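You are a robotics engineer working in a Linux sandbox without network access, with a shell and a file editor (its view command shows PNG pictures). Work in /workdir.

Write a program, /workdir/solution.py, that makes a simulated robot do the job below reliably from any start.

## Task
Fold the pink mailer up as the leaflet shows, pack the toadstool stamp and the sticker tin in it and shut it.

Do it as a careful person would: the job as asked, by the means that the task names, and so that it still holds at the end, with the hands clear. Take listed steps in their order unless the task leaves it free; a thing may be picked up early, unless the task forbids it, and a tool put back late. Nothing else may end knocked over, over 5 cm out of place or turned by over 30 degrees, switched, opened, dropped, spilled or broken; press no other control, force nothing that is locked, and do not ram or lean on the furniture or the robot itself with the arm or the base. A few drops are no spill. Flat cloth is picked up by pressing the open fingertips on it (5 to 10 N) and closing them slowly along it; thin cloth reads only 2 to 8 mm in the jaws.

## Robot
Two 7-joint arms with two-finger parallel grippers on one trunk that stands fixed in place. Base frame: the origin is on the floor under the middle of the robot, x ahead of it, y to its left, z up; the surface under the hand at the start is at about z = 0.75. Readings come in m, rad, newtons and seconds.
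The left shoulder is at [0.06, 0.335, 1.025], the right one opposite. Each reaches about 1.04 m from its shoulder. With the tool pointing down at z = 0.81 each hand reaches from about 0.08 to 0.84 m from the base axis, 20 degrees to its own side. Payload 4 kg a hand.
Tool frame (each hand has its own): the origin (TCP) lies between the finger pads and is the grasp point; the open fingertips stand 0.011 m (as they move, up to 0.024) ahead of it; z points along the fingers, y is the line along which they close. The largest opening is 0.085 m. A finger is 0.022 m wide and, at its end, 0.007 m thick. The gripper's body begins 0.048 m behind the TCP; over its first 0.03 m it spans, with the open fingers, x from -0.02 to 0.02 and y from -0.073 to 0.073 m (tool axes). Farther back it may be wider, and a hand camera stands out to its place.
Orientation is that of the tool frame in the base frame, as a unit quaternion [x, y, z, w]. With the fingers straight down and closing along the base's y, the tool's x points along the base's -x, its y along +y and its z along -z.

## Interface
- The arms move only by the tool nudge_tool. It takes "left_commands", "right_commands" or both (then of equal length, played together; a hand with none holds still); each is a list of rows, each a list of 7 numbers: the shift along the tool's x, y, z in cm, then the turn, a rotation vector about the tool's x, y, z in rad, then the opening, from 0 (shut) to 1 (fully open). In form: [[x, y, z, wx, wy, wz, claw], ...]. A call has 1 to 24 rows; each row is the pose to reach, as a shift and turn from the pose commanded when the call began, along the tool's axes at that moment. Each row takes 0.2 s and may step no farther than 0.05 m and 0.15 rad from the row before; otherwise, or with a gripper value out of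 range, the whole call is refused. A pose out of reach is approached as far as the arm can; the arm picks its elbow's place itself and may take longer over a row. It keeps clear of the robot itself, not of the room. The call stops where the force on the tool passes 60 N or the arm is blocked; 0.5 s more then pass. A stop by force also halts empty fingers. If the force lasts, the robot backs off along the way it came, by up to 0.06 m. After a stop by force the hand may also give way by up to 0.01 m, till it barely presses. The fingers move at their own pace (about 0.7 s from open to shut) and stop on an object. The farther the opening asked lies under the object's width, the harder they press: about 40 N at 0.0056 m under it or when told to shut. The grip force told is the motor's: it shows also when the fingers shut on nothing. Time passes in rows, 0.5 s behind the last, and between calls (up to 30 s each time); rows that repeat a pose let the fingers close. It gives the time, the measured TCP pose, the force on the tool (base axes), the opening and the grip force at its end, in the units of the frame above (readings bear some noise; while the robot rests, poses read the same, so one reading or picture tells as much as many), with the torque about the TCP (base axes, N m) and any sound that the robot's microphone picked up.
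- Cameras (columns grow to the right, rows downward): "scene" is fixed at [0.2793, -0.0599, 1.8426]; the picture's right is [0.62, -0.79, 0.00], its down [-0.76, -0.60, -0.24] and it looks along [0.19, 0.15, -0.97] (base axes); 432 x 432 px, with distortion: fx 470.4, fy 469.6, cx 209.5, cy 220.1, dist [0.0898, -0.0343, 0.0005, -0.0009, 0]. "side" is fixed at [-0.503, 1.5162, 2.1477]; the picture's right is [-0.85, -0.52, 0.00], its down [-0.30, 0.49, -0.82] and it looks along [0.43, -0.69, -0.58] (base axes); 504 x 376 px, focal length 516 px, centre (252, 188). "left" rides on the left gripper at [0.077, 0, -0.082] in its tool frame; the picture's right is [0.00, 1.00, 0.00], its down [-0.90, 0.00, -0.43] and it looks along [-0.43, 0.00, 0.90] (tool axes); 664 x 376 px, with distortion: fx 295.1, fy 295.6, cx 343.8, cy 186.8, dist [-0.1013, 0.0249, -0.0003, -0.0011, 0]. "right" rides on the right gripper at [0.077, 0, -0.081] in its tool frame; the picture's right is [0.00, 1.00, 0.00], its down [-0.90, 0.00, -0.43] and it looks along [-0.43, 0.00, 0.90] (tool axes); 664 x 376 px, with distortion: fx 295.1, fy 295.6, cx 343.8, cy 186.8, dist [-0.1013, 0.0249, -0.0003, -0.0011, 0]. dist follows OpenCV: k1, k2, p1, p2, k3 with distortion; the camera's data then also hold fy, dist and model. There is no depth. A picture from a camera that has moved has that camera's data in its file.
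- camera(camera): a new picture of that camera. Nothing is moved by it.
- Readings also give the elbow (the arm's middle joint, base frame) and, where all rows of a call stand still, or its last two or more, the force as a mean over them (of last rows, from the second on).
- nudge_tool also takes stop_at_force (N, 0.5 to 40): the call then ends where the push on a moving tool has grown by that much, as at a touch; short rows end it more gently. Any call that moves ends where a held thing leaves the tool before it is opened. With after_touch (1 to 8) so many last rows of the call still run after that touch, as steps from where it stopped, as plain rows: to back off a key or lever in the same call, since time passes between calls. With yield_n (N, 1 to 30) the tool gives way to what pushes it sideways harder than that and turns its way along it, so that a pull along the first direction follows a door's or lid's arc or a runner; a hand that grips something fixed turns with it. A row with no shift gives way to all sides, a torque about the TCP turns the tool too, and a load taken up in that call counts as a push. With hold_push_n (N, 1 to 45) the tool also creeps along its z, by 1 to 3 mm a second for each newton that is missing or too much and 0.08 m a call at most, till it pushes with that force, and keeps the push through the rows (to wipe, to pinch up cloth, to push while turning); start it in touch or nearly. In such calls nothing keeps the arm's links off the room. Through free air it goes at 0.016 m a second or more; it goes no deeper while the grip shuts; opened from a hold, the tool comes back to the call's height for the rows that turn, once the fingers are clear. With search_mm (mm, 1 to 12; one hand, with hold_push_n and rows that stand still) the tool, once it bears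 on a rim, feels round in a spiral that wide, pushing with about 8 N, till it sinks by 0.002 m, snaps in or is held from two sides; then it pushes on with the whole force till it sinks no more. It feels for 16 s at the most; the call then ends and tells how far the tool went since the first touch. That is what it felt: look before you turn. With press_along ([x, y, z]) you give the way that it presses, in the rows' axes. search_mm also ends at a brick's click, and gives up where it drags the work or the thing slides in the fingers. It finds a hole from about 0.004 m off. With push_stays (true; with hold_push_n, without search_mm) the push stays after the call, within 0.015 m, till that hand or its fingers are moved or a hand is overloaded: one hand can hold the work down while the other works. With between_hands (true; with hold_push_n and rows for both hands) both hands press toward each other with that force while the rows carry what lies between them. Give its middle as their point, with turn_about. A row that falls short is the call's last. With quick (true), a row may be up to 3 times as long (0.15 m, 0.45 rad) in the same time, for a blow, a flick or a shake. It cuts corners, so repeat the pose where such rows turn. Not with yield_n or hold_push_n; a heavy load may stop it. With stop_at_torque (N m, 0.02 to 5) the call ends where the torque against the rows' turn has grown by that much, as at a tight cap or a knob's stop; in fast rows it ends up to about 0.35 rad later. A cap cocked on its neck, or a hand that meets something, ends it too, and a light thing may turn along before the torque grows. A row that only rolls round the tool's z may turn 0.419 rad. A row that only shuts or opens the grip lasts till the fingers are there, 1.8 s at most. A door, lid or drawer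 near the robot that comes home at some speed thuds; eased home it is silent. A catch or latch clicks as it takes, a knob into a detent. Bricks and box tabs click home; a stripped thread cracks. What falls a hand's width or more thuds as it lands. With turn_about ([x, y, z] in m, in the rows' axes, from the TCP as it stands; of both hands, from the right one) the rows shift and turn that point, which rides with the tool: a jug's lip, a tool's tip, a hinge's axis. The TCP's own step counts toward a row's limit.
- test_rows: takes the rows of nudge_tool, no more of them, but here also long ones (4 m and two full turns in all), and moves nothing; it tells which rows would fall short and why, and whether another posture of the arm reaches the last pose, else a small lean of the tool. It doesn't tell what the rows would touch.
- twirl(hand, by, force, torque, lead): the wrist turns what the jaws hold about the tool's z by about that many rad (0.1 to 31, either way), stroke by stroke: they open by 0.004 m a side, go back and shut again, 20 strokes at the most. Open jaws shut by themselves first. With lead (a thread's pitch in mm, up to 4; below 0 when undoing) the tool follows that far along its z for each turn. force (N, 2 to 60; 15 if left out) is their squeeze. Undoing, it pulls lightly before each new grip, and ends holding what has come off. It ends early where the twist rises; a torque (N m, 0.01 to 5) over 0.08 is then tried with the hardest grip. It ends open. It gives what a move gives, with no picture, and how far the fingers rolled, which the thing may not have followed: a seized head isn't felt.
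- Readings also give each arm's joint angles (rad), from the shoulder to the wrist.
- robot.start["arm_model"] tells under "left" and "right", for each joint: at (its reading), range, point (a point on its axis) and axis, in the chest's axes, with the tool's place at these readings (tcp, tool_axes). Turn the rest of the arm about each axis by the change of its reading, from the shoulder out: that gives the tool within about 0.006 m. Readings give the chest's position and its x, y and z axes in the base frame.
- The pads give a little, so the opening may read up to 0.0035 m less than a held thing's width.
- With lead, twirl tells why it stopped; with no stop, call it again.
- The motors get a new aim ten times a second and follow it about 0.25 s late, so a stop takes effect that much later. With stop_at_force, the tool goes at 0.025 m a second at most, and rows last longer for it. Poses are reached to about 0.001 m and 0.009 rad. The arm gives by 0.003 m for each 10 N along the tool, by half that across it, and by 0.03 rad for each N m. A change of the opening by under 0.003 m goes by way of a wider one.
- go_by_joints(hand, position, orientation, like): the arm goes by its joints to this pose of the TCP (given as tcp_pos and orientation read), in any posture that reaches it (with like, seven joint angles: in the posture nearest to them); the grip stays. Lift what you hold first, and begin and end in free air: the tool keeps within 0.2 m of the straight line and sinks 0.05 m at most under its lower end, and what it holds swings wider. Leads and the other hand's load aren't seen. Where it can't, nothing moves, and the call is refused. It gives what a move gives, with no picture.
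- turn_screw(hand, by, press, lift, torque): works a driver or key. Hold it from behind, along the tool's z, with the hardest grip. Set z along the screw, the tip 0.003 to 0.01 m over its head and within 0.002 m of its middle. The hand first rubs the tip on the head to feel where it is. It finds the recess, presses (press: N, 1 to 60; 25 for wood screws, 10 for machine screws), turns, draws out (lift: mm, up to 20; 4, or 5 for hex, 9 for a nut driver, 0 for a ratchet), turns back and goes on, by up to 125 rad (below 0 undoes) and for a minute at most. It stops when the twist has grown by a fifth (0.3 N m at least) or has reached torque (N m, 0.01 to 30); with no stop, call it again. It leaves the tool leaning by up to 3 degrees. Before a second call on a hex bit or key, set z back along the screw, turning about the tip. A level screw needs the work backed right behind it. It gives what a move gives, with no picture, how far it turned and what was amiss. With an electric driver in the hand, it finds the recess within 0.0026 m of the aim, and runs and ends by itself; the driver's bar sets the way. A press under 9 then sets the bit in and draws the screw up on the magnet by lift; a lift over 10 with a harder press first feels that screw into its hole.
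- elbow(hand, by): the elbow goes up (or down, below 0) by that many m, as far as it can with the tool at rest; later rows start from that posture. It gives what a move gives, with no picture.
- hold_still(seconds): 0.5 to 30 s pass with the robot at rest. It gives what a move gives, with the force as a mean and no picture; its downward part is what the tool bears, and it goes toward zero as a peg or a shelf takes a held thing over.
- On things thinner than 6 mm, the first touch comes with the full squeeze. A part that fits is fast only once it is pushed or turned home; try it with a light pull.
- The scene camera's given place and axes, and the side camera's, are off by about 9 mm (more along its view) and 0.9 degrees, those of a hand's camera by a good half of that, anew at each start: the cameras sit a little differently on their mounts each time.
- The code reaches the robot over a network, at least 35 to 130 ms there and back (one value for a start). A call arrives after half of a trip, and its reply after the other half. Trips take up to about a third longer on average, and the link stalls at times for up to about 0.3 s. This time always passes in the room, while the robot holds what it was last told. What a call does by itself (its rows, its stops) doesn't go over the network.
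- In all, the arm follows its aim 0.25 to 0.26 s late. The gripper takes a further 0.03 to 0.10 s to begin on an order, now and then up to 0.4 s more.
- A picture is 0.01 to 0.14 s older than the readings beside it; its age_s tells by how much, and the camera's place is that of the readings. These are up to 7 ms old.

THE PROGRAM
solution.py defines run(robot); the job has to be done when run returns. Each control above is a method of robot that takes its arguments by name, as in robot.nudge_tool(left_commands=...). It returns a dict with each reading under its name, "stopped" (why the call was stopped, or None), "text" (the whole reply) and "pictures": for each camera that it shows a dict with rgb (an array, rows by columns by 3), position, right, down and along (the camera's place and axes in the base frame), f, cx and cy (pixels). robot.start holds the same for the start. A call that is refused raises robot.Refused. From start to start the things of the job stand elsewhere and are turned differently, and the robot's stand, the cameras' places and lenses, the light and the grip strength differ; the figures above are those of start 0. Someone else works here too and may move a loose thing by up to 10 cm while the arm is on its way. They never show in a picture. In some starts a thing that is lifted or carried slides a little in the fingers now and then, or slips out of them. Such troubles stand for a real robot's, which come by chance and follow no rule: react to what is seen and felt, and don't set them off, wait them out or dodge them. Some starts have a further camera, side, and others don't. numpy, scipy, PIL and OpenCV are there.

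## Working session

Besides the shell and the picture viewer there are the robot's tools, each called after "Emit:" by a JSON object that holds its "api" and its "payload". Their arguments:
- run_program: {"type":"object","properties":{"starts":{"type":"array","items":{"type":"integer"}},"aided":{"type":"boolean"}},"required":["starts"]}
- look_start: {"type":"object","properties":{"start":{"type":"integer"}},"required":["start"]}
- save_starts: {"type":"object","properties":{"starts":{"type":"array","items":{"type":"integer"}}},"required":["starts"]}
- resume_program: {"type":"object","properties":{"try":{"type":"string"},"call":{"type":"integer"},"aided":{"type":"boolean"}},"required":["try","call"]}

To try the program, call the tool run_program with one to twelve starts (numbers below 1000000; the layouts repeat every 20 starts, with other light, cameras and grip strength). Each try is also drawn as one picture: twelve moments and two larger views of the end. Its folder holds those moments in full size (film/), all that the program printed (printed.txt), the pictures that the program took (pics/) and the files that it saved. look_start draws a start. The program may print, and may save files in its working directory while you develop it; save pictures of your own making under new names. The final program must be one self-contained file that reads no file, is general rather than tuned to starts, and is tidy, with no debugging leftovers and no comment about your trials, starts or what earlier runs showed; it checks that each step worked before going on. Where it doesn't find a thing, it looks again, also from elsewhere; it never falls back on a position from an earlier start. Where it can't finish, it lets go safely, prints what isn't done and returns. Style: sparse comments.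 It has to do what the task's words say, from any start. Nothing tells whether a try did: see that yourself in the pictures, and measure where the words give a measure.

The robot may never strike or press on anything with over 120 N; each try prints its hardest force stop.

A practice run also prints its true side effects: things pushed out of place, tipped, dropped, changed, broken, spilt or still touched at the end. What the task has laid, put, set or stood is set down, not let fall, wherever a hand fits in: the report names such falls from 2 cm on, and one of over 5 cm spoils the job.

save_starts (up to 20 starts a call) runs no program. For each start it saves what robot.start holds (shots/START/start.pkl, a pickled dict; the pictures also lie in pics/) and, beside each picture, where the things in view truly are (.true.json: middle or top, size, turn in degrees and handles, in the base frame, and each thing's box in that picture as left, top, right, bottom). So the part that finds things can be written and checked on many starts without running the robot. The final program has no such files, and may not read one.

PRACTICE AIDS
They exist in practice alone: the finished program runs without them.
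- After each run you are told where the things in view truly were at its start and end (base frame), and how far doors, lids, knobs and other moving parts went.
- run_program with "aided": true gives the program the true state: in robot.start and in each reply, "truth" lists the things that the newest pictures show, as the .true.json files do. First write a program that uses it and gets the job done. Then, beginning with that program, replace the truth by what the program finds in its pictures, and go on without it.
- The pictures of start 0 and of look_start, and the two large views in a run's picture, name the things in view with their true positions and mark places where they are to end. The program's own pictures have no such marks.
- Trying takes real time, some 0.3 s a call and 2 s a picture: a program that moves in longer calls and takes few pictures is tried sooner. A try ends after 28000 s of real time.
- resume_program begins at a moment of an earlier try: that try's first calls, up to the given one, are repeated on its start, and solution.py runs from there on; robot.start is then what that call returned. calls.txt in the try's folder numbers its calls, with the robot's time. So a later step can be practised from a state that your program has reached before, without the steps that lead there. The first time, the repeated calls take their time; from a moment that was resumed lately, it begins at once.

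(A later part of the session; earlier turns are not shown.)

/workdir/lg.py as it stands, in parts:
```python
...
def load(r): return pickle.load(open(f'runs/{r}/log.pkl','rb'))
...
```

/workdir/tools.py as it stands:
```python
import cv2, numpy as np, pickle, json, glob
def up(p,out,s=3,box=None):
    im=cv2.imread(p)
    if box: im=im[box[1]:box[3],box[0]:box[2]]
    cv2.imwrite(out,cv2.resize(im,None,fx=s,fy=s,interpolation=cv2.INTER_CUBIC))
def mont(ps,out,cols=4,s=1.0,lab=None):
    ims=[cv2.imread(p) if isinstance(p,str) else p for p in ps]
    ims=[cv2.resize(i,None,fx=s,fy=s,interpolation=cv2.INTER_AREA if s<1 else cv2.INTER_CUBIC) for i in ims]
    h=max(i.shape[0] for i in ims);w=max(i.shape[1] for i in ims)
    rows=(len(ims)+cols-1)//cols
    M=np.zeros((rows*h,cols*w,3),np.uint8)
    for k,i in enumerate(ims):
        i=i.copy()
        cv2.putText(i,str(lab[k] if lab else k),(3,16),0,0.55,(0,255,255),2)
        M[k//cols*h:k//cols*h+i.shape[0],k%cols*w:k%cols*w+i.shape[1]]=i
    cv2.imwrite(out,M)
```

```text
truly, at the end (base frame, m): pink mailer middle [0.53, 0.065, 0.751], turned -87.0 degrees; toadstool stamp middle [0.53, 0.114, 0.762], turned -176.0 degrees; pink mailer inside top [0.534, 0.065, 0.753], turned -87.0 degrees; sticker tin middle [0.527, 0.047, 0.761], turned 22.0 degrees; pink mailer right wall top middle [0.534, -0.02, 0.811], turned to 86.4 degrees (shut 90.0, open 0.0); pink mailer left wall top middle [0.525, 0.15, 0.81], turned to 91.1 degrees (shut 90.0, open 0.0); pink mailer right outer wall middle [0.534, -0.023, 0.781], turned to 89.5 degrees (shut 90.0, open 0.0); pink mailer right lid wing middle [0.534, -0.012, 0.788], turned to 90.1 degrees (shut 90.0, open 0.0); pink mailer left outer wall middle [0.525, 0.154,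 0.781], turned to 89.5 degrees (shut 90.0, open 0.0); pink mailer left lid wing middle [0.525, 0.142, 0.788], turned to 90.3 degrees (shut 90.0, open 0.0); pink mailer left back ear middle [0.554, 0.152, 0.779], turned to 89.5 degrees (shut 90.0, open 0.0); pink mailer right inner wall middle [0.534, -0.016, 0.782], turned to 92.9 degrees (shut 90.0, open 0.0); pink mailer left inner wall middle [0.525, 0.146, 0.781], turned to 88.2 degrees (shut 90.0, open 0.0); pink mailer right front ear middle [0.504, -0.021, 0.78], turned to 89.5 degrees (shut 90.0, open 0.0); pink mailer right back ear middle [0.564, -0.018, 0.779], turned to 89.5 degrees (shut 90.0, open 0.0); pink mailer left front ear middle [0.494, 0.149, 0.78], turned to 89.5 degrees (shut 90.0, open 0.0)
truly, parts that move: pink mailer left inner wall turns from 90 (shut) to 0 (open) degrees: 0 at the start, 0 to 99.9 on the way, 88.2 at the end; pink mailer left wall top turns from 90 (shut) to 0 (open) degrees: 0 at the start, -0.9 to 99 on the way, 91.1 at the end; pink mailer left back ear turns from 90 (shut) to 0 (open) degrees: 0 at the start, -33.8 to 165.4 on the way, 89.5 at the end; pink mailer left outer wall turns from 90 (shut) to 0 (open) degrees: -0 at the start, -0.1 to 90.4 on the way, 89.5 at the end; pink mailer right inner wall turns from 90 (shut) to 0 (open) degrees: 0 at the start, 0 to 109.3 on the way, 92.9 at the end; pink mailer left lid wing turns from 90 (shut) to 0 (open) degrees: 0 at the start, 0 to 172 on the way, 90.3 at the end; pink mailer right wall top turns from 90 (shut) to 0 (open) degrees: 0 at the start, -0.8 to 99.2 on the way, 86.4 at the end; pink mailer right outer wall turns from 90 (shut) to 0 (open) degrees: -0 at the start, -0 to 90.4 on the way, 89.5 at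 the end
trouble when trying to pack the sticker tin: the sticker tin is not in the fingers
The mailer is folded, packed and shut.

start 146: the program ran to its end; ended at 792 s after 441 calls; force stops 0; side effects: none; picture: runs/067_start146/film.png
truly, at the start (base frame, m): pink mailer middle [0.306, 0.036, 0.751], turned -76.0 degrees; toadstool stamp middle [0.496, 0.328, 0.759], turned 29.0 degrees; pink mailer inside top [0.31, 0.037, 0.753], turned -76.0 degrees; sticker tin middle [0.362, -0.452, 0.758], turned 68.0 degrees; pink mailer tuck flap middle [0.541, 0.093, 0.751], turned to -0.0 degrees (shut 90.0, open 0.0); pink mailer left lid wing middle [0.443, 0.171, 0.751], turned to 0.0 degrees (shut 90.0, open 0.0); pink mailer lid middle [0.466, 0.075, 0.751], turned to -0.0 degrees (shut 90.0, open 0.0); pink mailer right inner wall middle [0.349, -0.142, 0.751], turned to 0.0 degrees (shut 90.0, open 0.0); pink mailer right back ear middle [0.411, -0.05, 0.751], turned to 0.0 degrees (shut 90.0, open 0.0); pink mailer right lid wing middle [0.489, -0.021, 0.751], turned to 0.0 degrees (shut 90.0, open 0.0); pink mailer right wall top middle [0.341, -0.11, 0.751], turned to 0.0 degrees (shut 90.0, open 0.0); pink mailer left back ear middle [0.36, 0.161, 0.751], turned to 0.0 degrees (shut 90.0, open 0.0); pink mailer back wall middle [0.387, 0.056, 0.751], turned to -0.0 degrees (shut 90.0, open 0.0); pink mailer right outer wall middle [0.334, -0.078, 0.751], turned to -0.0 degrees (shut 90.0, open 0.0); pink mailer left outer wall middle [0.278, 0.151, 0.751], turned to -0.0 degrees (shut 90.0, open 0.0); mailer leaflet middle [0.782, -0.019, 0.883], turned -92.0 degrees
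truly, at the end (base frame, m): pink mailer middle [0.526, 0.077, 0.751], turned -86.0 degrees; toadstool stamp middle [0.522, 0.122, 0.762], turned 5.0 degrees; pink mailer inside top [0.53, 0.077, 0.753], turned -86.0 degrees; sticker tin middle [0.524, 0.061, 0.761], turned 132.0 degrees; pink mailer right wall top middle [0.532, -0.008, 0.811], turned to 86.5 degrees (shut 90.0, open 0.0); pink mailer left wall top middle [0.52, 0.162, 0.811], turned to 89.5 degrees (shut 90.0, open 0.0); pink mailer right outer wall middle [0.532, -0.011, 0.781], turned to 89.5 degrees (shut 90.0, open 0.0); pink mailer left outer wall middle [0.52, 0.165, 0.781], turned to 89.5 degrees (shut 90.0, open 0.0); pink mailer right lid wing middle [0.532, 0.0, 0.787], turned to 90.3 degrees (shut 90.0, open 0.0); pink mailer left lid wing middle [0.521, 0.154, 0.787], turned to 90.7 degrees (shut 90.0, open 0.0); pink mailer left back ear middle [0.549, 0.164, 0.779], turned to 89.5 degrees (shut 90.0, open 0.0); pink mailer right inner wall middle [0.531, -0.004, 0.782], turned to 92.8 degrees (shut 90.0, open 0.0); pink mailer right front ear middle [0.501, -0.01, 0.78], turned to 89.5 degrees (shut 90.0, open 0.0); pink mailer left inner wall middle [0.52, 0.158, 0.782], turned to 89.8 degrees (shut 90.0, open 0.0); pink mailer right back ear middle [0.561, -0.006, 0.779], turned to 89.5 degrees (shut 90.0, open 0.0); pink mailer left front ear middle [0.49, 0.16, 0.78], turned to 89.5 degrees (shut 90.0, open 0.0)
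truly, parts that move: pink mailer tuck flap turns from 90 (shut) to 0 (open) degrees: -0 at the start, -0.2 to 106.3 on the way, 89 at the end; pink mailer left lid wing turns from 90 (shut) to 0 (open) degrees: 0 at the start, -0.6 to 172 on the way, 90.7 at the end; pink mailer lid turns from 90 (shut) to 0 (open) degrees: -0 at the start, -5.8 to 90.6 on the way, 90.6 at the end; pink mailer right inner wall turns from 90 (shut) to 0 (open) degrees: 0 at the start, 0 to 109.3 on the way, 92.8 at the end; pink mailer right back ear turns from 90 (shut) to 0 (open) degrees: 0 at the start, -33.5 to 164.5 on the way, 89.5 at the end; pink mailer right lid wing turns from 90 (shut) to 0 (open) degrees: 0 at the start, 0 to 172 on the way, 90.3 at the end; pink mailer right wall top turns from 90 (shut) to 0 (open) degrees: 0 at the start, -0.8 to 99.2 on the way, 86.5 at the end; pink mailer left back ear turns from 90 (shut) to 0 (open) degrees: 0 at the start, -33.5 to 163.6 on the way, 89.5 at the end
The mailer is folded, packed and shut.

start 147: the program ran to its end; ended at 755 s after 434 calls; force stops 0; side effects: none; picture: runs/067_start147/film.png
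truly, at the start (base frame, m): pink mailer middle [0.475, -0.044, 0.751], turned -135.0 degrees; toadstool stamp middle [0.542, 0.329, 0.759], turned -115.0 degrees; pink mailer inside top [0.478, -0.047, 0.753], turned -135.0 degrees; sticker tin middle [0.445, -0.306, 0.758], turned 140.0 degrees; pink mailer left front ear middle [0.494, 0.09, 0.751], turned to -0.0 degrees (shut 90.0, open 0.0); pink mailer right lid wing middle [0.523, -0.23, 0.751], turned to 0.0 degrees (shut 90.0, open 0.0); pink mailer left inner wall middle [0.604, 0.086, 0.751], turned to 0.0 degrees (shut 90.0, open 0.0); pink mailer left wall top middle [0.581, 0.063, 0.751], turned to 0.0 degrees (shut 90.0, open 0.0); pink mailer right back ear middle [0.457, -0.179, 0.751], turned to 0.0 degrees (shut 90.0, open 0.0); pink mailer left outer wall middle [0.558, 0.04, 0.751], turned to -0.0 degrees (shut 90.0, open 0.0); pink mailer right wall top middle [0.369, -0.151, 0.751], turned to 0.0 degrees (shut 90.0, open 0.0); pink mailer front wall middle [0.417, 0.014, 0.751], turned to 0.0 degrees (shut 90.0, open 0.0); pink mailer right inner wall middle [0.347, -0.174, 0.751], turned to 0.0 degrees (shut 90.0, open 0.0); pink mailer right outer wall middle [0.392, -0.128, 0.751], turned to -0.0 degrees (shut 90.0, open 0.0); pink mailer lid middle [0.592, -0.16, 0.751], turned to -0.0 degrees (shut 90.0, open 0.0); pink mailer back wall middle [0.534, -0.103, 0.751], turned to -0.0 degrees (shut 90.0, open 0.0)
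truly, at the end (base frame, m): pink mailer middle [0.526, 0.069, 0.751], turned -85.0 degrees; toadstool stamp middle [0.52, 0.114, 0.762], turned -173.0 degrees; pink mailer inside top [0.53, 0.07, 0.753], turned -85.0 degrees; pink mailer left wall top middle [0.518, 0.154, 0.811], turned to 89.6 degrees (shut 90.0, open 0.0); pink mailer right wall top middle [0.535, -0.015, 0.811], turned to 89.7 degrees (shut 90.0, open 0.0); pink mailer left outer wall middle [0.518, 0.157, 0.781], turned to 89.5 degrees (shut 90.0, open 0.0); pink mailer right outer wall middle [0.535, -0.019, 0.781], turned to 89.5 degrees (shut 90.0, open 0.0); pink mailer left lid wing middle [0.52, 0.146, 0.788], turned to 90.5 degrees (shut 90.0, open 0.0); pink mailer left back ear middle [0.548, 0.157, 0.779], turned to 89.5 degrees (shut 90.0, open 0.0); pink mailer right lid wing middle [0.534, -0.007, 0.788], turned to 90.5 degrees (shut 90.0, open 0.0); pink mailer left inner wall middle [0.519, 0.15, 0.782], turned to 89.7 degrees (shut 90.0, open 0.0); pink mailer right front ear middle [0.504, -0.018, 0.78], turned to 89.5 degrees (shut 90.0, open 0.0); pink mailer right inner wall middle [0.534, -0.012, 0.782], turned to 89.6 degrees (shut 90.0, open 0.0); pink mailer left front ear middle [0.488, 0.151, 0.78], turned to 89.5 degrees (shut 90.0, open 0.0); pink mailer lid middle [0.527, 0.069, 0.809], turned to 90.2 degrees (shut 90.0, open 0.0); pink mailer back wall middle [0.579, 0.074, 0.781], turned to 91.3 degrees (shut 90.0, open 0.0)
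truly, parts that move: pink mailer left front ear turns from 90 (shut) to 0 (open) degrees: -0 at the start, -37.2 to 172 on the way, 89.5 at the end; pink mailer right lid wing turns from 90 (shut) to 0 (open) degrees: 0 at the start, 0 to 172 on the way, 90.5 at the end; pink mailer left inner wall turns from 90 (shut) to 0 (open) degrees: 0 at the start, 0 to 108.5 on the way, 89.7 at the end; pink mailer left wall top turns from 90 (shut) to 0 (open) degrees: 0 at the start, -0.8 to 99.1 on the way, 89.6 at the end; pink mailer right back ear turns from 90 (shut) to 0 (open) degrees: 0 at the start, -31.7 to 165.7 on the way, 89.5 at the end; pink mailer left outer wall turns from 90 (shut) to 0 (open) degrees: -0 at the start, -0.1 to 90.4 on the way, 89.5 at the end; pink mailer right wall top turns from 90 (shut) to 0 (open) degrees: 0 at the start, -0.8 to 99 on the way, 89.7 at the end; pink mailer front wall turns from 90 (shut) to 0 (open) degrees: 0 at the start, 0 to 152.4 on the way, 89.1 at the end
The mailer is folded, packed and shut.

start 148: the program ran to its end; ended at 793 s after 440 calls; force stops 0; side effects: none; picture: runs/067_start148/film.png
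truly, at the start (base frame, m): pink mailer middle [0.47, 0.014, 0.751], turned -59.0 degrees; toadstool stamp middle [0.463, 0.25, 0.759], turned -178.0 degrees; pink mailer inside top [0.473, 0.017, 0.753], turned -59.0 degrees; sticker tin middle [0.489, -0.268, 0.758], turned -115.0 degrees; pink mailer left back ear middle [0.484, 0.149, 0.751], turned to 0.0 degrees (shut 90.0, open 0.0); pink mailer left lid wing middle [0.561, 0.184, 0.751], turned to 0.0 degrees (shut 90.0, open 0.0); pink mailer left wall top middle [0.393, 0.144, 0.751], turned to 0.0 degrees (shut 90.0, open 0.0); pink mailer left outer wall middle [0.409, 0.116, 0.751], turned to -0.0 degrees (shut 90.0, open 0.0); pink mailer left inner wall middle [0.376, 0.172, 0.751], turned to 0.0 degrees (shut 90.0, open 0.0); pink mailer lid middle [0.611, 0.099, 0.751], turned to -0.0 degrees (shut 90.0, open 0.0); pink mailer back wall middle [0.541, 0.057, 0.751], turned to -0.0 degrees (shut 90.0, open 0.0); pink mailer tuck flap middle [0.678, 0.139, 0.751], turned to -0.0 degrees (shut 90.0, open 0.0); pink mailer right front ear middle [0.455, -0.12, 0.751], turned to -0.0 degrees (shut 90.0, open 0.0); pink mailer left front ear middle [0.344, 0.066, 0.751], turned to -0.0 degrees (shut 90.0, open 0.0); pink mailer right outer wall middle [0.53, -0.087, 0.751], turned to -0.0 degrees (shut 90.0, open 0.0); pink mailer right wall top middle [0.547, -0.115, 0.751], turned to 0.0 degrees (shut 90.0, open 0.0)
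truly, at the end (base frame, m): pink mailer middle [0.528, 0.067, 0.751], turned -86.0 degrees; toadstool stamp middle [0.524, 0.113, 0.762], turned 5.0 degrees; pink mailer inside top [0.532, 0.068, 0.753], turned -86.0 degrees; sticker tin middle [0.529, 0.05, 0.761], turned -51.0 degrees; pink mailer right wall top middle [0.534, -0.018, 0.811], turned to 89.1 degrees (shut 90.0, open 0.0); pink mailer left wall top middle [0.521, 0.152, 0.811], turned to 88.1 degrees (shut 90.0, open 0.0); pink mailer right outer wall middle [0.535, -0.021, 0.781], turned to 89.5 degrees (shut 90.0, open 0.0); pink mailer left outer wall middle [0.521, 0.156, 0.781], turned to 89.5 degrees (shut 90.0, open 0.0); pink mailer right lid wing middle [0.534, -0.009, 0.787], turned to 90.6 degrees (shut 90.0, open 0.0); pink mailer left back ear middle [0.551, 0.154, 0.779], turned to 89.5 degrees (shut 90.0, open 0.0); pink mailer left lid wing middle [0.523, 0.144, 0.787], turned to 90.2 degrees (shut 90.0, open 0.0); pink mailer right inner wall middle [0.534, -0.014, 0.782], turned to 90.2 degrees (shut 90.0, open 0.0); pink mailer right front ear middle [0.504, -0.02, 0.78], turned to 89.5 degrees (shut 90.0, open 0.0); pink mailer left inner wall middle [0.522, 0.148, 0.782], turned to 91.2 degrees (shut 90.0, open 0.0); pink mailer right back ear middle [0.564, -0.015, 0.779], turned to 89.5 degrees (shut 90.0, open 0.0); pink mailer left front ear middle [0.491, 0.15, 0.78], turned to 89.5 degrees (shut 90.0, open 0.0)
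truly, parts that move: pink mailer left back ear turns from 90 (shut) to 0 (open) degrees: 0 at the start, -34.8 to 165.2 on the way, 89.5 at the end; pink mailer left lid wing turns from 90 (shut) to 0 (open) degrees: 0 at the start, 0 to 172 on the way, 90.2 at the end; pink mailer left wall top turns from 90 (shut) to 0 (open) degrees: 0 at the start, -0.9 to 99.3 on the way, 88.1 at the end; pink mailer left outer wall turns from 90 (shut) to 0 (open) degrees: -0 at the start, -0.1 to 90.4 on the way, 89.5 at the end; pink mailer left inner wall turns from 90 (shut) to 0 (open) degrees: 0 at the start, 0 to 109.4 on the way, 91.2 at the end; pink mailer lid turns from 90 (shut) to 0 (open) degrees: -0 at the start, -6.2 to 91.3 on the way, 91.3 at the end; pink mailer back wall turns from 90 (shut) to 0 (open) degrees: -0 at the start, -0 to 151.3 on the way, 91.3 at the end; pink mailer tuck flap turns from 90 (shut) to 0 (open) degrees: -0 at the start, -0.1 to 102.9 on the way, 88.3 at the end
The mailer is folded, packed and shut.

start 149: the program ran to its end; ended at 790 s after 427 calls; force stops 0; side effects: none; picture: runs/067_start149/film.png
truly, at the start (base frame, m): pink mailer middle [0.449, 0.018, 0.751], turned 3.0 degrees; toadstool stamp middle [0.37, 0.422, 0.759], turned 1.0 degrees; pink mailer inside top [0.449, 0.022, 0.753], turned 3.0 degrees; sticker tin middle [0.473, -0.186, 0.758], turned 130.0 degrees; pink mailer right front ear middle [0.561, -0.058, 0.751], turned to -0.0 degrees (shut 90.0, open 0.0); pink mailer front wall middle [0.453, -0.064, 0.751], turned to 0.0 degrees (shut 90.0, open 0.0); pink mailer right outer wall middle [0.567, 0.024, 0.751], turned to -0.0 degrees (shut 90.0, open 0.0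); pink mailer right wall top middle [0.6, 0.026, 0.751], turned to 0.0 degrees (shut 90.0, open 0.0); mailer leaflet middle [0.781, -0.045, 0.883], turned -101.0 degrees; pink mailer right inner wall middle [0.632, 0.027, 0.751], turned to 0.0 degrees (shut 90.0, open 0.0); pink mailer left front ear middle [0.345, -0.068, 0.751], turned to -0.0 degrees (shut 90.0, open 0.0); pink mailer tuck flap middle [0.437, 0.26, 0.751], turned to -0.0 degrees (shut 90.0, open 0.0); pink mailer lid middle [0.441, 0.183, 0.751], turned to -0.0 degrees (shut 90.0, open 0.0); pink mailer right lid wing middle [0.539, 0.188, 0.751], turned to 0.0 degrees (shut 90.0, open 0.0); pink mailer right back ear middle [0.553, 0.105, 0.751], turned to 0.0 degrees (shut 90.0, open 0.0); pink mailer left outer wall middle [0.331, 0.013, 0.751], turned to -0.0 degrees (shut 90.0, open 0.0)
truly, at the end (base frame, m): pink mailer middle [0.532, 0.076, 0.751], turned -89.0 degrees; toadstool stamp middle [0.533, 0.125, 0.762], turned -177.0 degrees; pink mailer inside top [0.536, 0.076, 0.753], turned -89.0 degrees; sticker tin middle [0.531, 0.06, 0.761], turned -170.0 degrees; pink mailer left wall top middle [0.53, 0.161, 0.811], turned to 86.9 degrees (shut 90.0, open 0.0); pink mailer right wall top middle [0.534, -0.009, 0.811], turned to 87.9 degrees (shut 90.0, open 0.0); pink mailer left outer wall middle [0.53, 0.165, 0.781], turned to 89.5 degrees (shut 90.0, open 0.0); pink mailer right outer wall middle [0.534, -0.012, 0.781], turned to 89.5 degrees (shut 90.0, open 0.0); pink mailer left lid wing middle [0.531, 0.153, 0.788], turned to 91.2 degrees (shut 90.0, open 0.0); pink mailer right lid wing middle [0.535, -0.001, 0.788], turned to 90.9 degrees (shut 90.0, open 0.0); pink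 mailer left back ear middle [0.56, 0.162, 0.779], turned to 89.5 degrees (shut 90.0, open 0.0); pink mailer left inner wall middle [0.53, 0.157, 0.782], turned to 92.4 degrees (shut 90.0, open 0.0); pink mailer right inner wall middle [0.534, -0.005, 0.782], turned to 91.4 degrees (shut 90.0, open 0.0); pink mailer right back ear middle [0.564, -0.008, 0.779], turned to 89.5 degrees (shut 90.0, open 0.0); pink mailer right front ear middle [0.504, -0.01, 0.78], turned to 89.5 degrees (shut 90.0, open 0.0); pink mailer left front ear middle [0.5, 0.16, 0.78], turned to 89.5 degrees (shut 90.0, open 0.0)
truly, parts that move: pink mailer right front ear turns from 90 (shut) to 0 (open) degrees: -0 at the start, -37.5 to 170.6 on the way, 89.5 at the end; pink mailer front wall turns from 90 (shut) to 0 (open) degrees: 0 at the start, 0 to 152.4 on the way, 90 at the end; pink mailer right outer wall turns from 90 (shut) to 0 (open) degrees: -0 at the start, -0.1 to 90.4 on the way, 89.5 at the end; pink mailer right wall top turns from 90 (shut) to 0 (open) degrees: 0 at the start, -0.9 to 98.9 on the way, 87.9 at the end; pink mailer right inner wall turns from 90 (shut) to 0 (open) degrees: 0 at the start, 0 to 108.8 on the way, 91.4 at the end; pink mailer left front ear turns from 90 (shut) to 0 (open) degrees: -0 at the start, -37.5 to 172 on the way, 89.5 at the end; pink mailer tuck flap turns from 90 (shut) to 0 (open) degrees: -0 at the start, -0.7 to 104.3 on the way, 88.9 at the end; pink mailer lid turns from 90 (shut) to 0 (open) degrees: -0 at the start, -6.2 to 90.7 on the way, 90.7 at the end
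The mailer is folded, packed and shut.
```

```bash
cd /workdir && cat > packed.py <<'E'
import sys,glob,cv2,json,numpy as np
from tools import mont
ims=[];lab=[]
for d in sorted(glob.glob(f'runs/{sys.argv[1]}_start*')):
    fs=sorted(glob.glob(d+'/pics/*_right.png'))
    for f in (fs[-5],fs[-1]):
        c=json.load(open(f[:-3]+'json')); p=np.array([.527,.07,.79])-c['position']; z=p@c['along']
        x,y=int(c['cx']+.95*c['f']*(p@c['right'])/z),int(c['cy']+.95*c['f']*(p@c['down'])/z)
        im=cv2.copyMakeBorder(cv2.imread(f),110,110,110,110,0)
        ims.append(im[y+10:y+210,x+10:x+210]); lab.append(d.split('start')[1])
mont(ims,'pics/packed.png',cols=6,lab=lab)
E
python3 packed.py 067; cat runs/067_start144/printed.txt | head -20
```

```text
trouble when trying to pack the toadstool stamp: stopped in row 9 (left hand): the held thing left the tool; the commanded pose is now the measured one
trouble when trying to pack the toadstool stamp: stopped in row 14 (left hand): the held thing left the tool; the commanded pose is now the measured one
The mailer is folded, packed and shut.
```

View /workdir/pics/packed.png

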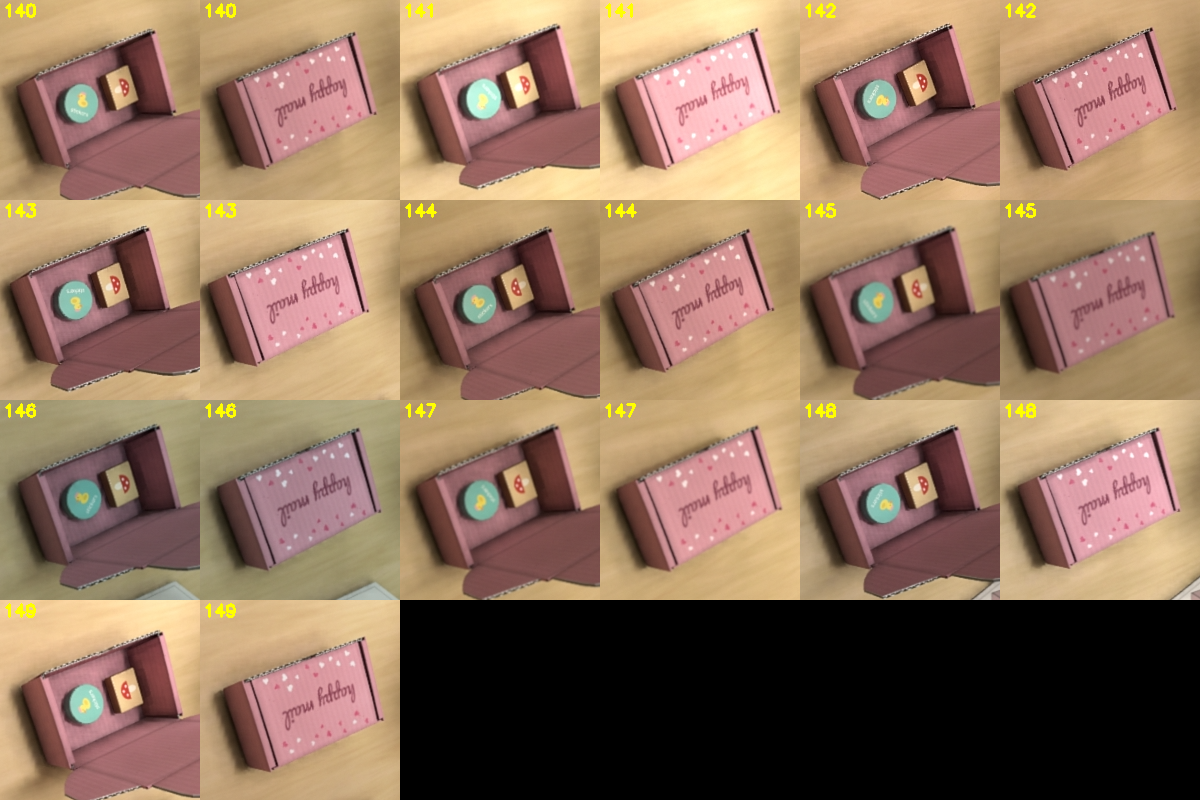

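```bash
cd /workdir && md5sum solution.py
```

```text
7807597c8a9fb40a4ae6e5fe9c55e932  solution.py
```

Emit:
{"api": "run_program", "payload": {"starts": [150,151,152,153,154,155,156,157,158,159], "aided": false}}

```text
start 150: the program ran to its end; ended at 805 s after 433 calls; force stops 0; side effects: none; picture: runs/068_start150/film.png
truly, at the start (base frame, m): pink mailer middle [0.426, -0.073, 0.751], turned -62.0 degrees; toadstool stamp middle [0.423, 0.341, 0.759], turned -160.0 degrees; pink mailer inside top [0.43, -0.071, 0.753], turned -62.0 degrees; sticker tin middle [0.355, -0.299, 0.758], turned -161.0 degrees; pink mailer right inner wall middle [0.511, -0.235, 0.751], turned to 0.0 degrees (shut 90.0, open 0.0); pink mailer right wall top middle [0.496, -0.206, 0.751], turned to 0.0 degrees (shut 90.0, open 0.0); pink mailer right front ear middle [0.404, -0.207, 0.751], turned to -0.0 degrees (shut 90.0, open 0.0); pink mailer right outer wall middle [0.481, -0.177, 0.751], turned to -0.0 degrees (shut 90.0, open 0.0); pink mailer left lid wing middle [0.526, 0.091, 0.751], turned to 0.0 degrees (shut 90.0, open 0.0); pink mailer left back ear middle [0.448, 0.061, 0.751], turned to 0.0 degrees (shut 90.0, open 0.0); pink mailer right back ear middle [0.549, -0.131, 0.751], turned to 0.0 degrees (shut 90.0, open 0.0); pink mailer left inner wall middle [0.341, 0.089, 0.751], turned to 0.0 degrees (shut 90.0, open 0.0); pink mailer left wall top middle [0.356, 0.061, 0.751], turned to 0.0 degrees (shut 90.0, open 0.0); pink mailer front wall middle [0.353, -0.111, 0.751], turned to 0.0 degrees (shut 90.0, open 0.0); pink mailer lid middle [0.572, 0.004, 0.751], turned to -0.0 degrees (shut 90.0, open 0.0); pink mailer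 left outer wall middle [0.371, 0.032, 0.751], turned to -0.0 degrees (shut 90.0, open 0.0)
truly, at the end (base frame, m): pink mailer middle [0.528, 0.075, 0.751], turned -84.0 degrees; toadstool stamp middle [0.523, 0.121, 0.762], turned 7.0 degrees; pink mailer inside top [0.532, 0.076, 0.753], turned -84.0 degrees; sticker tin middle [0.525, 0.057, 0.761], turned -94.0 degrees; pink mailer right wall top middle [0.536, -0.01, 0.811], turned to 88.3 degrees (shut 90.0, open 0.0); pink mailer left wall top middle [0.519, 0.16, 0.811], turned to 86.7 degrees (shut 90.0, open 0.0); pink mailer right outer wall middle [0.536, -0.013, 0.781], turned to 89.5 degrees (shut 90.0, open 0.0); pink mailer right lid wing middle [0.535, -0.001, 0.788], turned to 91.0 degrees (shut 90.0, open 0.0); pink mailer left outer wall middle [0.519, 0.163, 0.781], turned to 89.6 degrees (shut 90.0, open 0.0); pink mailer left lid wing middle [0.52, 0.151, 0.788], turned to 91.1 degrees (shut 90.0, open 0.0); pink mailer right front ear middle [0.506, -0.013, 0.78], turned to 89.5 degrees (shut 90.0, open 0.0); pink mailer right inner wall middle [0.536, -0.006, 0.782], turned to 91.0 degrees (shut 90.0, open 0.0); pink mailer left back ear middle [0.549, 0.163, 0.779], turned to 89.5 degrees (shut 90.0, open 0.0); pink mailer left inner wall middle [0.52, 0.157, 0.782], turned to 93.3 degrees (shut 90.0, open 0.0); pink mailer right back ear middle [0.565, -0.007, 0.779], turned to 89.5 degrees (shut 90.0, open 0.0); pink mailer left front ear middle [0.489, 0.157, 0.78], turned to 89.5 degrees (shut 90.0, open 0.0)
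truly, parts that move: pink mailer right inner wall turns from 90 (shut) to 0 (open) degrees: 0 at the start, 0 to 108.7 on the way, 91 at the end; pink mailer right wall top turns from 90 (shut) to 0 (open) degrees: 0 at the start, -0.8 to 98.8 on the way, 88.3 at the end; pink mailer right front ear turns from 90 (shut) to 0 (open) degrees: -0 at the start, -37 to 170.8 on the way, 89.5 at the end; pink mailer right outer wall turns from 90 (shut) to 0 (open) degrees: -0 at the start, -0.1 to 90.4 on the way, 89.5 at the end; pink mailer left lid wing turns from 90 (shut) to 0 (open) degrees: 0 at the start, 0 to 172 on the way, 91.1 at the end; pink mailer left back ear turns from 90 (shut) to 0 (open) degrees: 0 at the start, -32.5 to 163.7 on the way, 89.5 at the end; pink mailer right back ear turns from 90 (shut) to 0 (open) degrees: 0 at the start, -32.5 to 165.2 on the way, 89.5 at the end; pink mailer left inner wall turns from 90 (shut) to 0 (open) degrees: 0 at the start, 0 to 109.4 on the way, 93.3 at the end
The mailer is folded, packed and shut.

start 151: the program ran to its end; ended at 747 s after 422 calls; force stops 0; side effects: none; picture: runs/068_start151/film.png
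truly, at the start (base frame, m): pink mailer middle [0.523, 0.014, 0.751], turned -147.0 degrees; toadstool stamp middle [0.508, 0.394, 0.759], turned 102.0 degrees; pink mailer inside top [0.525, 0.011, 0.753], turned -147.0 degrees; sticker tin middle [0.335, -0.261, 0.758], turned -64.0 degrees; pink mailer right back ear middle [0.477, -0.114, 0.751], turned to 0.0 degrees (shut 90.0, open 0.0); pink mailer right wall top middle [0.397, -0.069, 0.751], turned to 0.0 degrees (shut 90.0, open 0.0); pink mailer right outer wall middle [0.424, -0.051, 0.751], turned to -0.0 degrees (shut 90.0, open 0.0); pink mailer right inner wall middle [0.37, -0.086, 0.751], turned to 0.0 degrees (shut 90.0, open 0.0); pink mailer right lid wing middle [0.531, -0.178, 0.751], turned to 0.0 degrees (shut 90.0, open 0.0); pink mailer left front ear middle [0.569, 0.142, 0.751], turned to -0.0 degrees (shut 90.0, open 0.0); pink mailer back wall middle [0.568, -0.055, 0.751], turned to -0.0 degrees (shut 90.0, open 0.0); pink mailer right front ear middle [0.387, 0.023, 0.751], turned to -0.0 degrees (shut 90.0, open 0.0); pink mailer front wall middle [0.477, 0.083, 0.751], turned to 0.0 degrees (shut 90.0, open 0.0); pink mailer lid middle [0.613, -0.123, 0.751], turned to -0.0 degrees (shut 90.0, open 0.0); pink mailer left outer wall middle [0.621, 0.079, 0.751], turned to -0.0 degrees (shut 90.0, open 0.0); pink mailer tuck flap middle [0.656, -0.188, 0.751], turned to -0.0 degrees (shut 90.0, open 0.0)
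truly, at the end (base frame, m): pink mailer middle [0.528, 0.073, 0.751], turned -85.0 degrees; toadstool stamp middle [0.524, 0.119, 0.762], turned 7.0 degrees; pink mailer inside top [0.532, 0.073, 0.753], turned -85.0 degrees; sticker tin middle [0.527, 0.056, 0.761], turned 0.0 degrees; pink mailer right wall top middle [0.536, -0.012, 0.811], turned to 86.8 degrees (shut 90.0, open 0.0); pink mailer left wall top middle [0.52, 0.158, 0.811], turned to 87.7 degrees (shut 90.0, open 0.0); pink mailer right outer wall middle [0.537, -0.015, 0.781], turned to 89.5 degrees (shut 90.0, open 0.0); pink mailer right lid wing middle [0.536, -0.003, 0.788], turned to 90.7 degrees (shut 90.0, open 0.0); pink mailer left outer wall middle [0.52, 0.161, 0.781], turned to 89.5 degrees (shut 90.0, open 0.0); pink mailer left lid wing middle [0.521, 0.149, 0.788], turned to 90.6 degrees (shut 90.0, open 0.0); pink mailer left back ear middle [0.55, 0.161, 0.779], turned to 89.5 degrees (shut 90.0, open 0.0); pink mailer right inner wall middle [0.536, -0.008, 0.782], turned to 92.5 degrees (shut 90.0, open 0.0); pink mailer right front ear middle [0.506, -0.015, 0.78], turned to 89.5 degrees (shut 90.0, open 0.0); pink mailer left inner wall middle [0.521, 0.154, 0.782], turned to 91.6 degrees (shut 90.0, open 0.0); pink mailer right back ear middle [0.566, -0.009, 0.779], turned to 89.5 degrees (shut 90.0, open 0.0); pink mailer left front ear middle [0.49, 0.155, 0.78], turned to 89.5 degrees (shut 90.0, open 0.0)
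truly, parts that move: pink mailer right back ear turns from 90 (shut) to 0 (open) degrees: 0 at the start, -33.4 to 166.8 on the way, 89.5 at the end; pink mailer right wall top turns from 90 (shut) to 0 (open) degrees: 0 at the start, -0.8 to 98.9 on the way, 86.8 at the end; pink mailer right outer wall turns from 90 (shut) to 0 (open) degrees: -0 at the start, -0 to 90.4 on the way, 89.5 at the end; pink mailer right inner wall turns from 90 (shut) to 0 (open) degrees: 0 at the start, 0 to 109.3 on the way, 92.5 at the end; pink mailer right lid wing turns from 90 (shut) to 0 (open) degrees: 0 at the start, 0 to 172 on the way, 90.7 at the end; pink mailer left front ear turns from 90 (shut) to 0 (open) degrees: -0 at the start, -36.1 to 172 on the way, 89.5 at the end; pink mailer back wall turns from 90 (shut) to 0 (open) degrees: -0 at the start, -0 to 150.9 on the way, 91.2 at the end; pink mailer right front ear turns from 90 (shut) to 0 (open) degrees: -0 at the start, -36.1 to 170.2 on the way, 89.5 at the end
The mailer is folded, packed and shut.

start 152: the program ran to its end; ended at 745 s after 430 calls; force stops 0; side effects: none; picture: runs/068_start152/film.png
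truly, at the start (base frame, m): pink mailer middle [0.412, -0.001, 0.751], turned -147.0 degrees; toadstool stamp middle [0.385, 0.283, 0.759], turned -92.0 degrees; pink mailer inside top [0.414, -0.005, 0.753], turned -147.0 degrees; sticker tin middle [0.51, -0.404, 0.758], turned 15.0 degrees; pink mailer tuck flap middle [0.545, -0.204, 0.751], turned to -0.0 degrees (shut 90.0, open 0.0); pink mailer lid middle [0.502, -0.139, 0.751], turned to -0.0 degrees (shut 90.0, open 0.0); pink mailer right lid wing middle [0.42, -0.193, 0.751], turned to 0.0 degrees (shut 90.0, open 0.0); pink mailer back wall middle [0.458, -0.071, 0.751], turned to -0.0 degrees (shut 90.0, open 0.0); pink mailer left lid wing middle [0.585, -0.085, 0.751], turned to 0.0 degrees (shut 90.0, open 0.0); pink mailer right back ear middle [0.366, -0.129, 0.751], turned to 0.0 degrees (shut 90.0, open 0.0); pink mailer left front ear middle [0.458, 0.126, 0.751], turned to -0.0 degrees (shut 90.0, open 0.0); pink mailer left back ear middle [0.547, -0.01, 0.751], turned to 0.0 degrees (shut 90.0, open 0.0); pink mailer front wall middle [0.366, 0.068, 0.751], turned to 0.0 degrees (shut 90.0, open 0.0); pink mailer left outer wall middle [0.51, 0.063, 0.751], turned to -0.0 degrees (shut 90.0, open 0.0); pink mailer left wall top middle [0.538, 0.081, 0.751], turned to 0.0 degrees (shut 90.0, open 0.0); mailer leaflet middle [0.772, -0.091, 0.883], turned -94.0 degrees
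truly, at the end (base frame, m): pink mailer middle [0.53, 0.083, 0.751], turned -85.0 degrees; toadstool stamp middle [0.526, 0.132, 0.762], turned -174.0 degrees; pink mailer inside top [0.534, 0.083, 0.753], turned -85.0 degrees; sticker tin middle [0.53, 0.067, 0.761], turned 80.0 degrees; pink mailer left wall top middle [0.523, 0.168, 0.811], turned to 90.1 degrees (shut 90.0, open 0.0); pink mailer right wall top middle [0.538, -0.002, 0.811], turned to 90.4 degrees (shut 90.0, open 0.0); pink mailer left outer wall middle [0.523, 0.171, 0.781], turned to 89.5 degrees (shut 90.0, open 0.0); pink mailer left lid wing middle [0.524, 0.159, 0.787], turned to 90.6 degrees (shut 90.0, open 0.0); pink mailer left back ear middle [0.552, 0.17, 0.779], turned to 89.5 degrees (shut 90.0, open 0.0); pink mailer right outer wall middle [0.538, -0.005, 0.781], turned to 89.5 degrees (shut 90.0, open 0.0); pink mailer left inner wall middle [0.523, 0.164, 0.782], turned to 89.2 degrees (shut 90.0, open 0.0); pink mailer right lid wing middle [0.537, 0.006, 0.787], turned to 89.5 degrees (shut 90.0, open 0.0); pink mailer right inner wall middle [0.537, 0.002, 0.781], turned to 88.9 degrees (shut 90.0, open 0.0); pink mailer right front ear middle [0.507, -0.004, 0.78], turned to 89.5 degrees (shut 90.0, open 0.0); pink mailer left front ear middle [0.493, 0.165, 0.78], turned to 89.5 degrees (shut 90.0, open 0.0); pink mailer right back ear middle [0.567, 0.001, 0.779], turned to 89.5 degrees (shut 90.0, open 0.0)
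truly, parts that move: pink mailer tuck flap turns from 90 (shut) to 0 (open) degrees: -0 at the start, -0.1 to 104.1 on the way, 89 at the end; pink mailer lid turns from 90 (shut) to 0 (open) degrees: -0 at the start, -5.9 to 90.6 on the way, 90.6 at the end; pink mailer right lid wing turns from 90 (shut) to 0 (open) degrees: 0 at the start, 0 to 172 on the way, 89.5 at the end; pink mailer back wall turns from 90 (shut) to 0 (open) degrees: -0 at the start, -0 to 150.7 on the way, 91.3 at the end; pink mailer left lid wing turns from 90 (shut) to 0 (open) degrees: 0 at the start, 0 to 172 on the way, 90.6 at the end; pink mailer right back ear turns from 90 (shut) to 0 (open) degrees: 0 at the start, -33.1 to 166.8 on the way, 89.5 at the end; pink mailer left front ear turns from 90 (shut) to 0 (open) degrees: -0 at the start, -37.1 to 171.6 on the way, 89.5 at the end; pink mailer left back ear turns from 90 (shut) to 0 (open) degrees: 0 at the start, -33.1 to 165.4 on the way, 89.5 at the end
The mailer is folded, packed and shut.

start 153: the program ran to its end; ended at 789 s after 443 calls; force stops 0; side effects: none; picture: runs/068_start153/film.png
truly, at the start (base frame, m): pink mailer middle [0.421, 0.04, 0.751], turned -171.0 degrees; toadstool stamp middle [0.314, 0.22, 0.759], turned -3.0 degrees; pink mailer inside top [0.422, 0.036, 0.753], turned -171.0 degrees; sticker tin middle [0.387, -0.306, 0.758], turned 98.0 degrees; pink mailer tuck flap middle [0.46, -0.199, 0.751], turned to -0.0 degrees (shut 90.0, open 0.0); pink mailer left front ear middle [0.515, 0.137, 0.751], turned to -0.0 degrees (shut 90.0, open 0.0); pink mailer lid middle [0.448, -0.123, 0.751], turned to -0.0 degrees (shut 90.0, open 0.0); pink mailer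 left lid wing middle [0.545, -0.107, 0.751], turned to 0.0 degrees (shut 90.0, open 0.0); pink mailer front wall middle [0.408, 0.121, 0.751], turned to 0.0 degrees (shut 90.0, open 0.0); pink mailer right lid wing middle [0.351, -0.139, 0.751], turned to 0.0 degrees (shut 90.0, open 0.0); pink mailer left outer wall middle [0.538, 0.058, 0.751], turned to -0.0 degrees (shut 90.0, open 0.0); pink mailer back wall middle [0.435, -0.043, 0.751], turned to -0.0 degrees (shut 90.0, open 0.0); pink mailer left wall top middle [0.57, 0.064, 0.751], turned to 0.0 degrees (shut 90.0, open 0.0); pink mailer left back ear middle [0.541, -0.024, 0.751], turned to 0.0 degrees (shut 90.0, open 0.0); pink mailer left inner wall middle [0.602, 0.069, 0.751], turned to 0.0 degrees (shut 90.0, open 0.0); mailer leaflet middle [0.776, -0.111, 0.883], turned -90.0 degrees
truly, at the end (base frame, m): pink mailer middle [0.528, 0.071, 0.751], turned -86.0 degrees; toadstool stamp middle [0.525, 0.115, 0.762], turned -175.0 degrees; pink mailer inside top [0.532, 0.071, 0.753], turned -86.0 degrees; sticker tin middle [0.529, 0.053, 0.761], turned 161.0 degrees; pink mailer right wall top middle [0.534, -0.014, 0.811], turned to 89.9 degrees (shut 90.0, open 0.0); pink mailer left wall top middle [0.522, 0.156, 0.811], turned to 88.8 degrees (shut 90.0, open 0.0); pink mailer right outer wall middle [0.535, -0.018, 0.781], turned to 89.5 degrees (shut 90.0, open 0.0); pink mailer right lid wing middle [0.535, -0.006, 0.787], turned to 90.7 degrees (shut 90.0, open 0.0); pink mailer left outer wall middle [0.522, 0.159, 0.781], turned to 89.5 degrees (shut 90.0, open 0.0); pink mailer right inner wall middle [0.534, -0.01, 0.782], turned to 89.4 degrees (shut 90.0, open 0.0); pink mailer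 right front ear middle [0.504, -0.016, 0.78], turned to 89.5 degrees (shut 90.0, open 0.0); pink mailer left back ear middle [0.552, 0.158, 0.779], turned to 89.5 degrees (shut 90.0, open 0.0); pink mailer left lid wing middle [0.524, 0.147, 0.787], turned to 90.7 degrees (shut 90.0, open 0.0); pink mailer right back ear middle [0.564, -0.012, 0.779], turned to 89.5 degrees (shut 90.0, open 0.0); pink mailer left inner wall middle [0.523, 0.152, 0.782], turned to 90.5 degrees (shut 90.0, open 0.0); pink mailer left front ear middle [0.492, 0.154, 0.78], turned to 89.5 degrees (shut 90.0, open 0.0)
truly, parts that move: pink mailer tuck flap turns from 90 (shut) to 0 (open) degrees: -0 at the start, -0.1 to 104.4 on the way, 88.3 at the end; pink mailer left front ear turns from 90 (shut) to 0 (open) degrees: -0 at the start, -36 to 169.2 on the way, 89.5 at the end; pink mailer lid turns from 90 (shut) to 0 (open) degrees: -0 at the start, -6.3 to 91.3 on the way, 91.3 at the end; pink mailer left lid wing turns from 90 (shut) to 0 (open) degrees: 0 at the start, 0 to 172 on the way, 90.7 at the end; pink mailer front wall turns from 90 (shut) to 0 (open) degrees: 0 at the start, 0 to 152 on the way, 89.2 at the end; pink mailer right lid wing turns from 90 (shut) to 0 (open) degrees: 0 at the start, 0 to 172 on the way, 90.7 at the end; pink mailer left outer wall turns from 90 (shut) to 0 (open) degrees: -0 at the start, -0.1 to 90.4 on the way, 89.5 at the end; pink mailer back wall turns from 90 (shut) to 0 (open) degrees: -0 at the start, -0 to 151 on the way, 91.3 at the end
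The mailer is folded, packed and shut.

start 154: the program ran to its end; ended at 781 s after 435 calls; force stops 0; side effects: none; picture: runs/068_start154/film.png
truly, at the start (base frame, m): pink mailer middle [0.482, 0.082, 0.751], turned -119.0 degrees; toadstool stamp middle [0.417, 0.354, 0.759], turned -80.0 degrees; pink mailer inside top [0.485, 0.08, 0.753], turned -119.0 degrees; sticker tin middle [0.607, -0.24, 0.758], turned 166.0 degrees; pink mailer right wall top middle [0.409, -0.05, 0.751], turned to 0.0 degrees (shut 90.0, open 0.0); pink mailer right back ear middle [0.501, -0.052, 0.751], turned to 0.0 degrees (shut 90.0, open 0.0); pink mailer right inner wall middle [0.394, -0.079, 0.751], turned to 0.0 degrees (shut 90.0, open 0.0); pink mailer right outer wall middle [0.425, -0.022, 0.751], turned to -0.0 degrees (shut 90.0, open 0.0); pink mailer left inner wall middle [0.569, 0.243, 0.751], turned to 0.0 degrees (shut 90.0, open 0.0); pink mailer left wall top middle [0.554, 0.214, 0.751], turned to 0.0 degrees (shut 90.0, open 0.0); pink mailer right lid wing middle [0.579, -0.083, 0.751], turned to 0.0 degrees (shut 90.0, open 0.0); pink mailer right front ear middle [0.358, 0.026, 0.751], turned to -0.0 degrees (shut 90.0, open 0.0); pink mailer left front ear middle [0.462, 0.216, 0.751], turned to -0.0 degrees (shut 90.0, open 0.0); pink mailer back wall middle [0.555, 0.042, 0.751], turned to -0.0 degrees (shut 90.0, open 0.0); pink mailer left outer wall middle [0.538, 0.186, 0.751], turned to -0.0 degrees (shut 90.0, open 0.0); pink mailer lid middle [0.626, 0.003, 0.751], turned to -0.0 degrees (shut 90.0, open 0.0)
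truly, at the end (base frame, m): pink mailer middle [0.53, 0.072, 0.751], turned -85.0 degrees; toadstool stamp middle [0.525, 0.118, 0.762], turned -175.0 degrees; pink mailer inside top [0.534, 0.072, 0.753], turned -85.0 degrees; sticker tin middle [0.529, 0.055, 0.761], turned -130.0 degrees; pink mailer right wall top middle [0.537, -0.013, 0.811], turned to 88.8 degrees (shut 90.0, open 0.0); pink mailer left wall top middle [0.524, 0.157, 0.811], turned to 89.2 degrees (shut 90.0, open 0.0); pink mailer right outer wall middle [0.537, -0.016, 0.781], turned to 89.5 degrees (shut 90.0, open 0.0); pink mailer left outer wall middle [0.523, 0.16, 0.781], turned to 89.5 degrees (shut 90.0, open 0.0); pink mailer right lid wing middle [0.537, -0.004, 0.787], turned to 90.4 degrees (shut 90.0, open 0.0); pink mailer left back ear middle [0.553, 0.159, 0.779], turned to 89.5 degrees (shut 90.0, open 0.0); pink mailer left lid wing middle [0.525, 0.149, 0.787], turned to 90.7 degrees (shut 90.0, open 0.0); pink mailer right inner wall middle [0.537, -0.009, 0.782], turned to 90.5 degrees (shut 90.0, open 0.0); pink mailer right front ear middle [0.507, -0.015, 0.78], turned to 89.5 degrees (shut 90.0, open 0.0); pink mailer left inner wall middle [0.524, 0.153, 0.782], turned to 90.2 degrees (shut 90.0, open 0.0); pink mailer right back ear middle [0.566, -0.01, 0.779], turned to 89.5 degrees (shut 90.0, open 0.0); pink mailer left front ear middle [0.493, 0.155, 0.78], turned to 89.5 degrees (shut 90.0, open 0.0)
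truly, parts that move: pink mailer right wall top turns from 90 (shut) to 0 (open) degrees: 0 at the start, -0.9 to 98.7 on the way, 88.8 at the end; pink mailer right back ear turns from 90 (shut) to 0 (open) degrees: 0 at the start, -33.8 to 164.6 on the way, 89.5 at the end; pink mailer right inner wall turns from 90 (shut) to 0 (open) degrees: 0 at the start, 0 to 109.7 on the way, 90.5 at the end; pink mailer right outer wall turns from 90 (shut) to 0 (open) degrees: -0 at the start, -0 to 90.4 on the way, 89.5 at the end; pink mailer left inner wall turns from 90 (shut) to 0 (open) degrees: 0 at the start, 0 to 108.7 on the way, 90.2 at the end; pink mailer left wall top turns from 90 (shut) to 0 (open) degrees: 0 at the start, -0.9 to 98.6 on the way, 89.2 at the end; pink mailer right lid wing turns from 90 (shut) to 0 (open) degrees: 0 at the start, 0 to 172 on the way, 90.4 at the end; pink mailer right front ear turns from 90 (shut) to 0 (open) degrees: -0 at the start, -35.7 to 172 on the way, 89.5 at the end
The mailer is folded, packed and shut.

start 155: the program ran to its end; ended at 756 s after 408 calls; force stops 0; side effects: none; picture: runs/068_start155/film.png
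truly, at the start (base frame, m): pink mailer middle [0.447, 0.015, 0.751], turned -44.0 degrees; toadstool stamp middle [0.471, 0.405, 0.759], turned -132.0 degrees; pink mailer inside top [0.449, 0.017, 0.753], turned -44.0 degrees; sticker tin middle [0.444, -0.412, 0.758], turned -4.0 degrees; pink mailer left lid wing middle [0.491, 0.202, 0.751], turned to 0.0 degrees (shut 90.0, open 0.0); pink mailer lid middle [0.561, 0.133, 0.751], turned to -0.0 degrees (shut 90.0, open 0.0); pink mailer left back ear middle [0.426, 0.149, 0.751], turned to 0.0 degrees (shut 90.0, open 0.0); pink mailer tuck flap middle [0.615, 0.188, 0.751], turned to -0.0 degrees (shut 90.0, open 0.0); pink mailer back wall middle [0.504, 0.074, 0.751], turned to -0.0 degrees (shut 90.0, open 0.0); pink mailer left outer wall middle [0.362, 0.097, 0.751], turned to -0.0 degrees (shut 90.0, open 0.0); pink mailer left wall top middle [0.338, 0.12, 0.751], turned to 0.0 degrees (shut 90.0, open 0.0); pink mailer right lid wing middle [0.632, 0.064, 0.751], turned to 0.0 degrees (shut 90.0, open 0.0); pink mailer left inner wall middle [0.315, 0.142, 0.751], turned to 0.0 degrees (shut 90.0, open 0.0); pink mailer right front ear middle [0.468, -0.119, 0.751], turned to -0.0 degrees (shut 90.0, open 0.0); pink mailer right back ear middle [0.581, -0.002, 0.751], turned to 0.0 degrees (shut 90.0, open 0.0); pink mailer front wall middle [0.389, -0.045, 0.751], turned to 0.0 degrees (shut 90.0, open 0.0)
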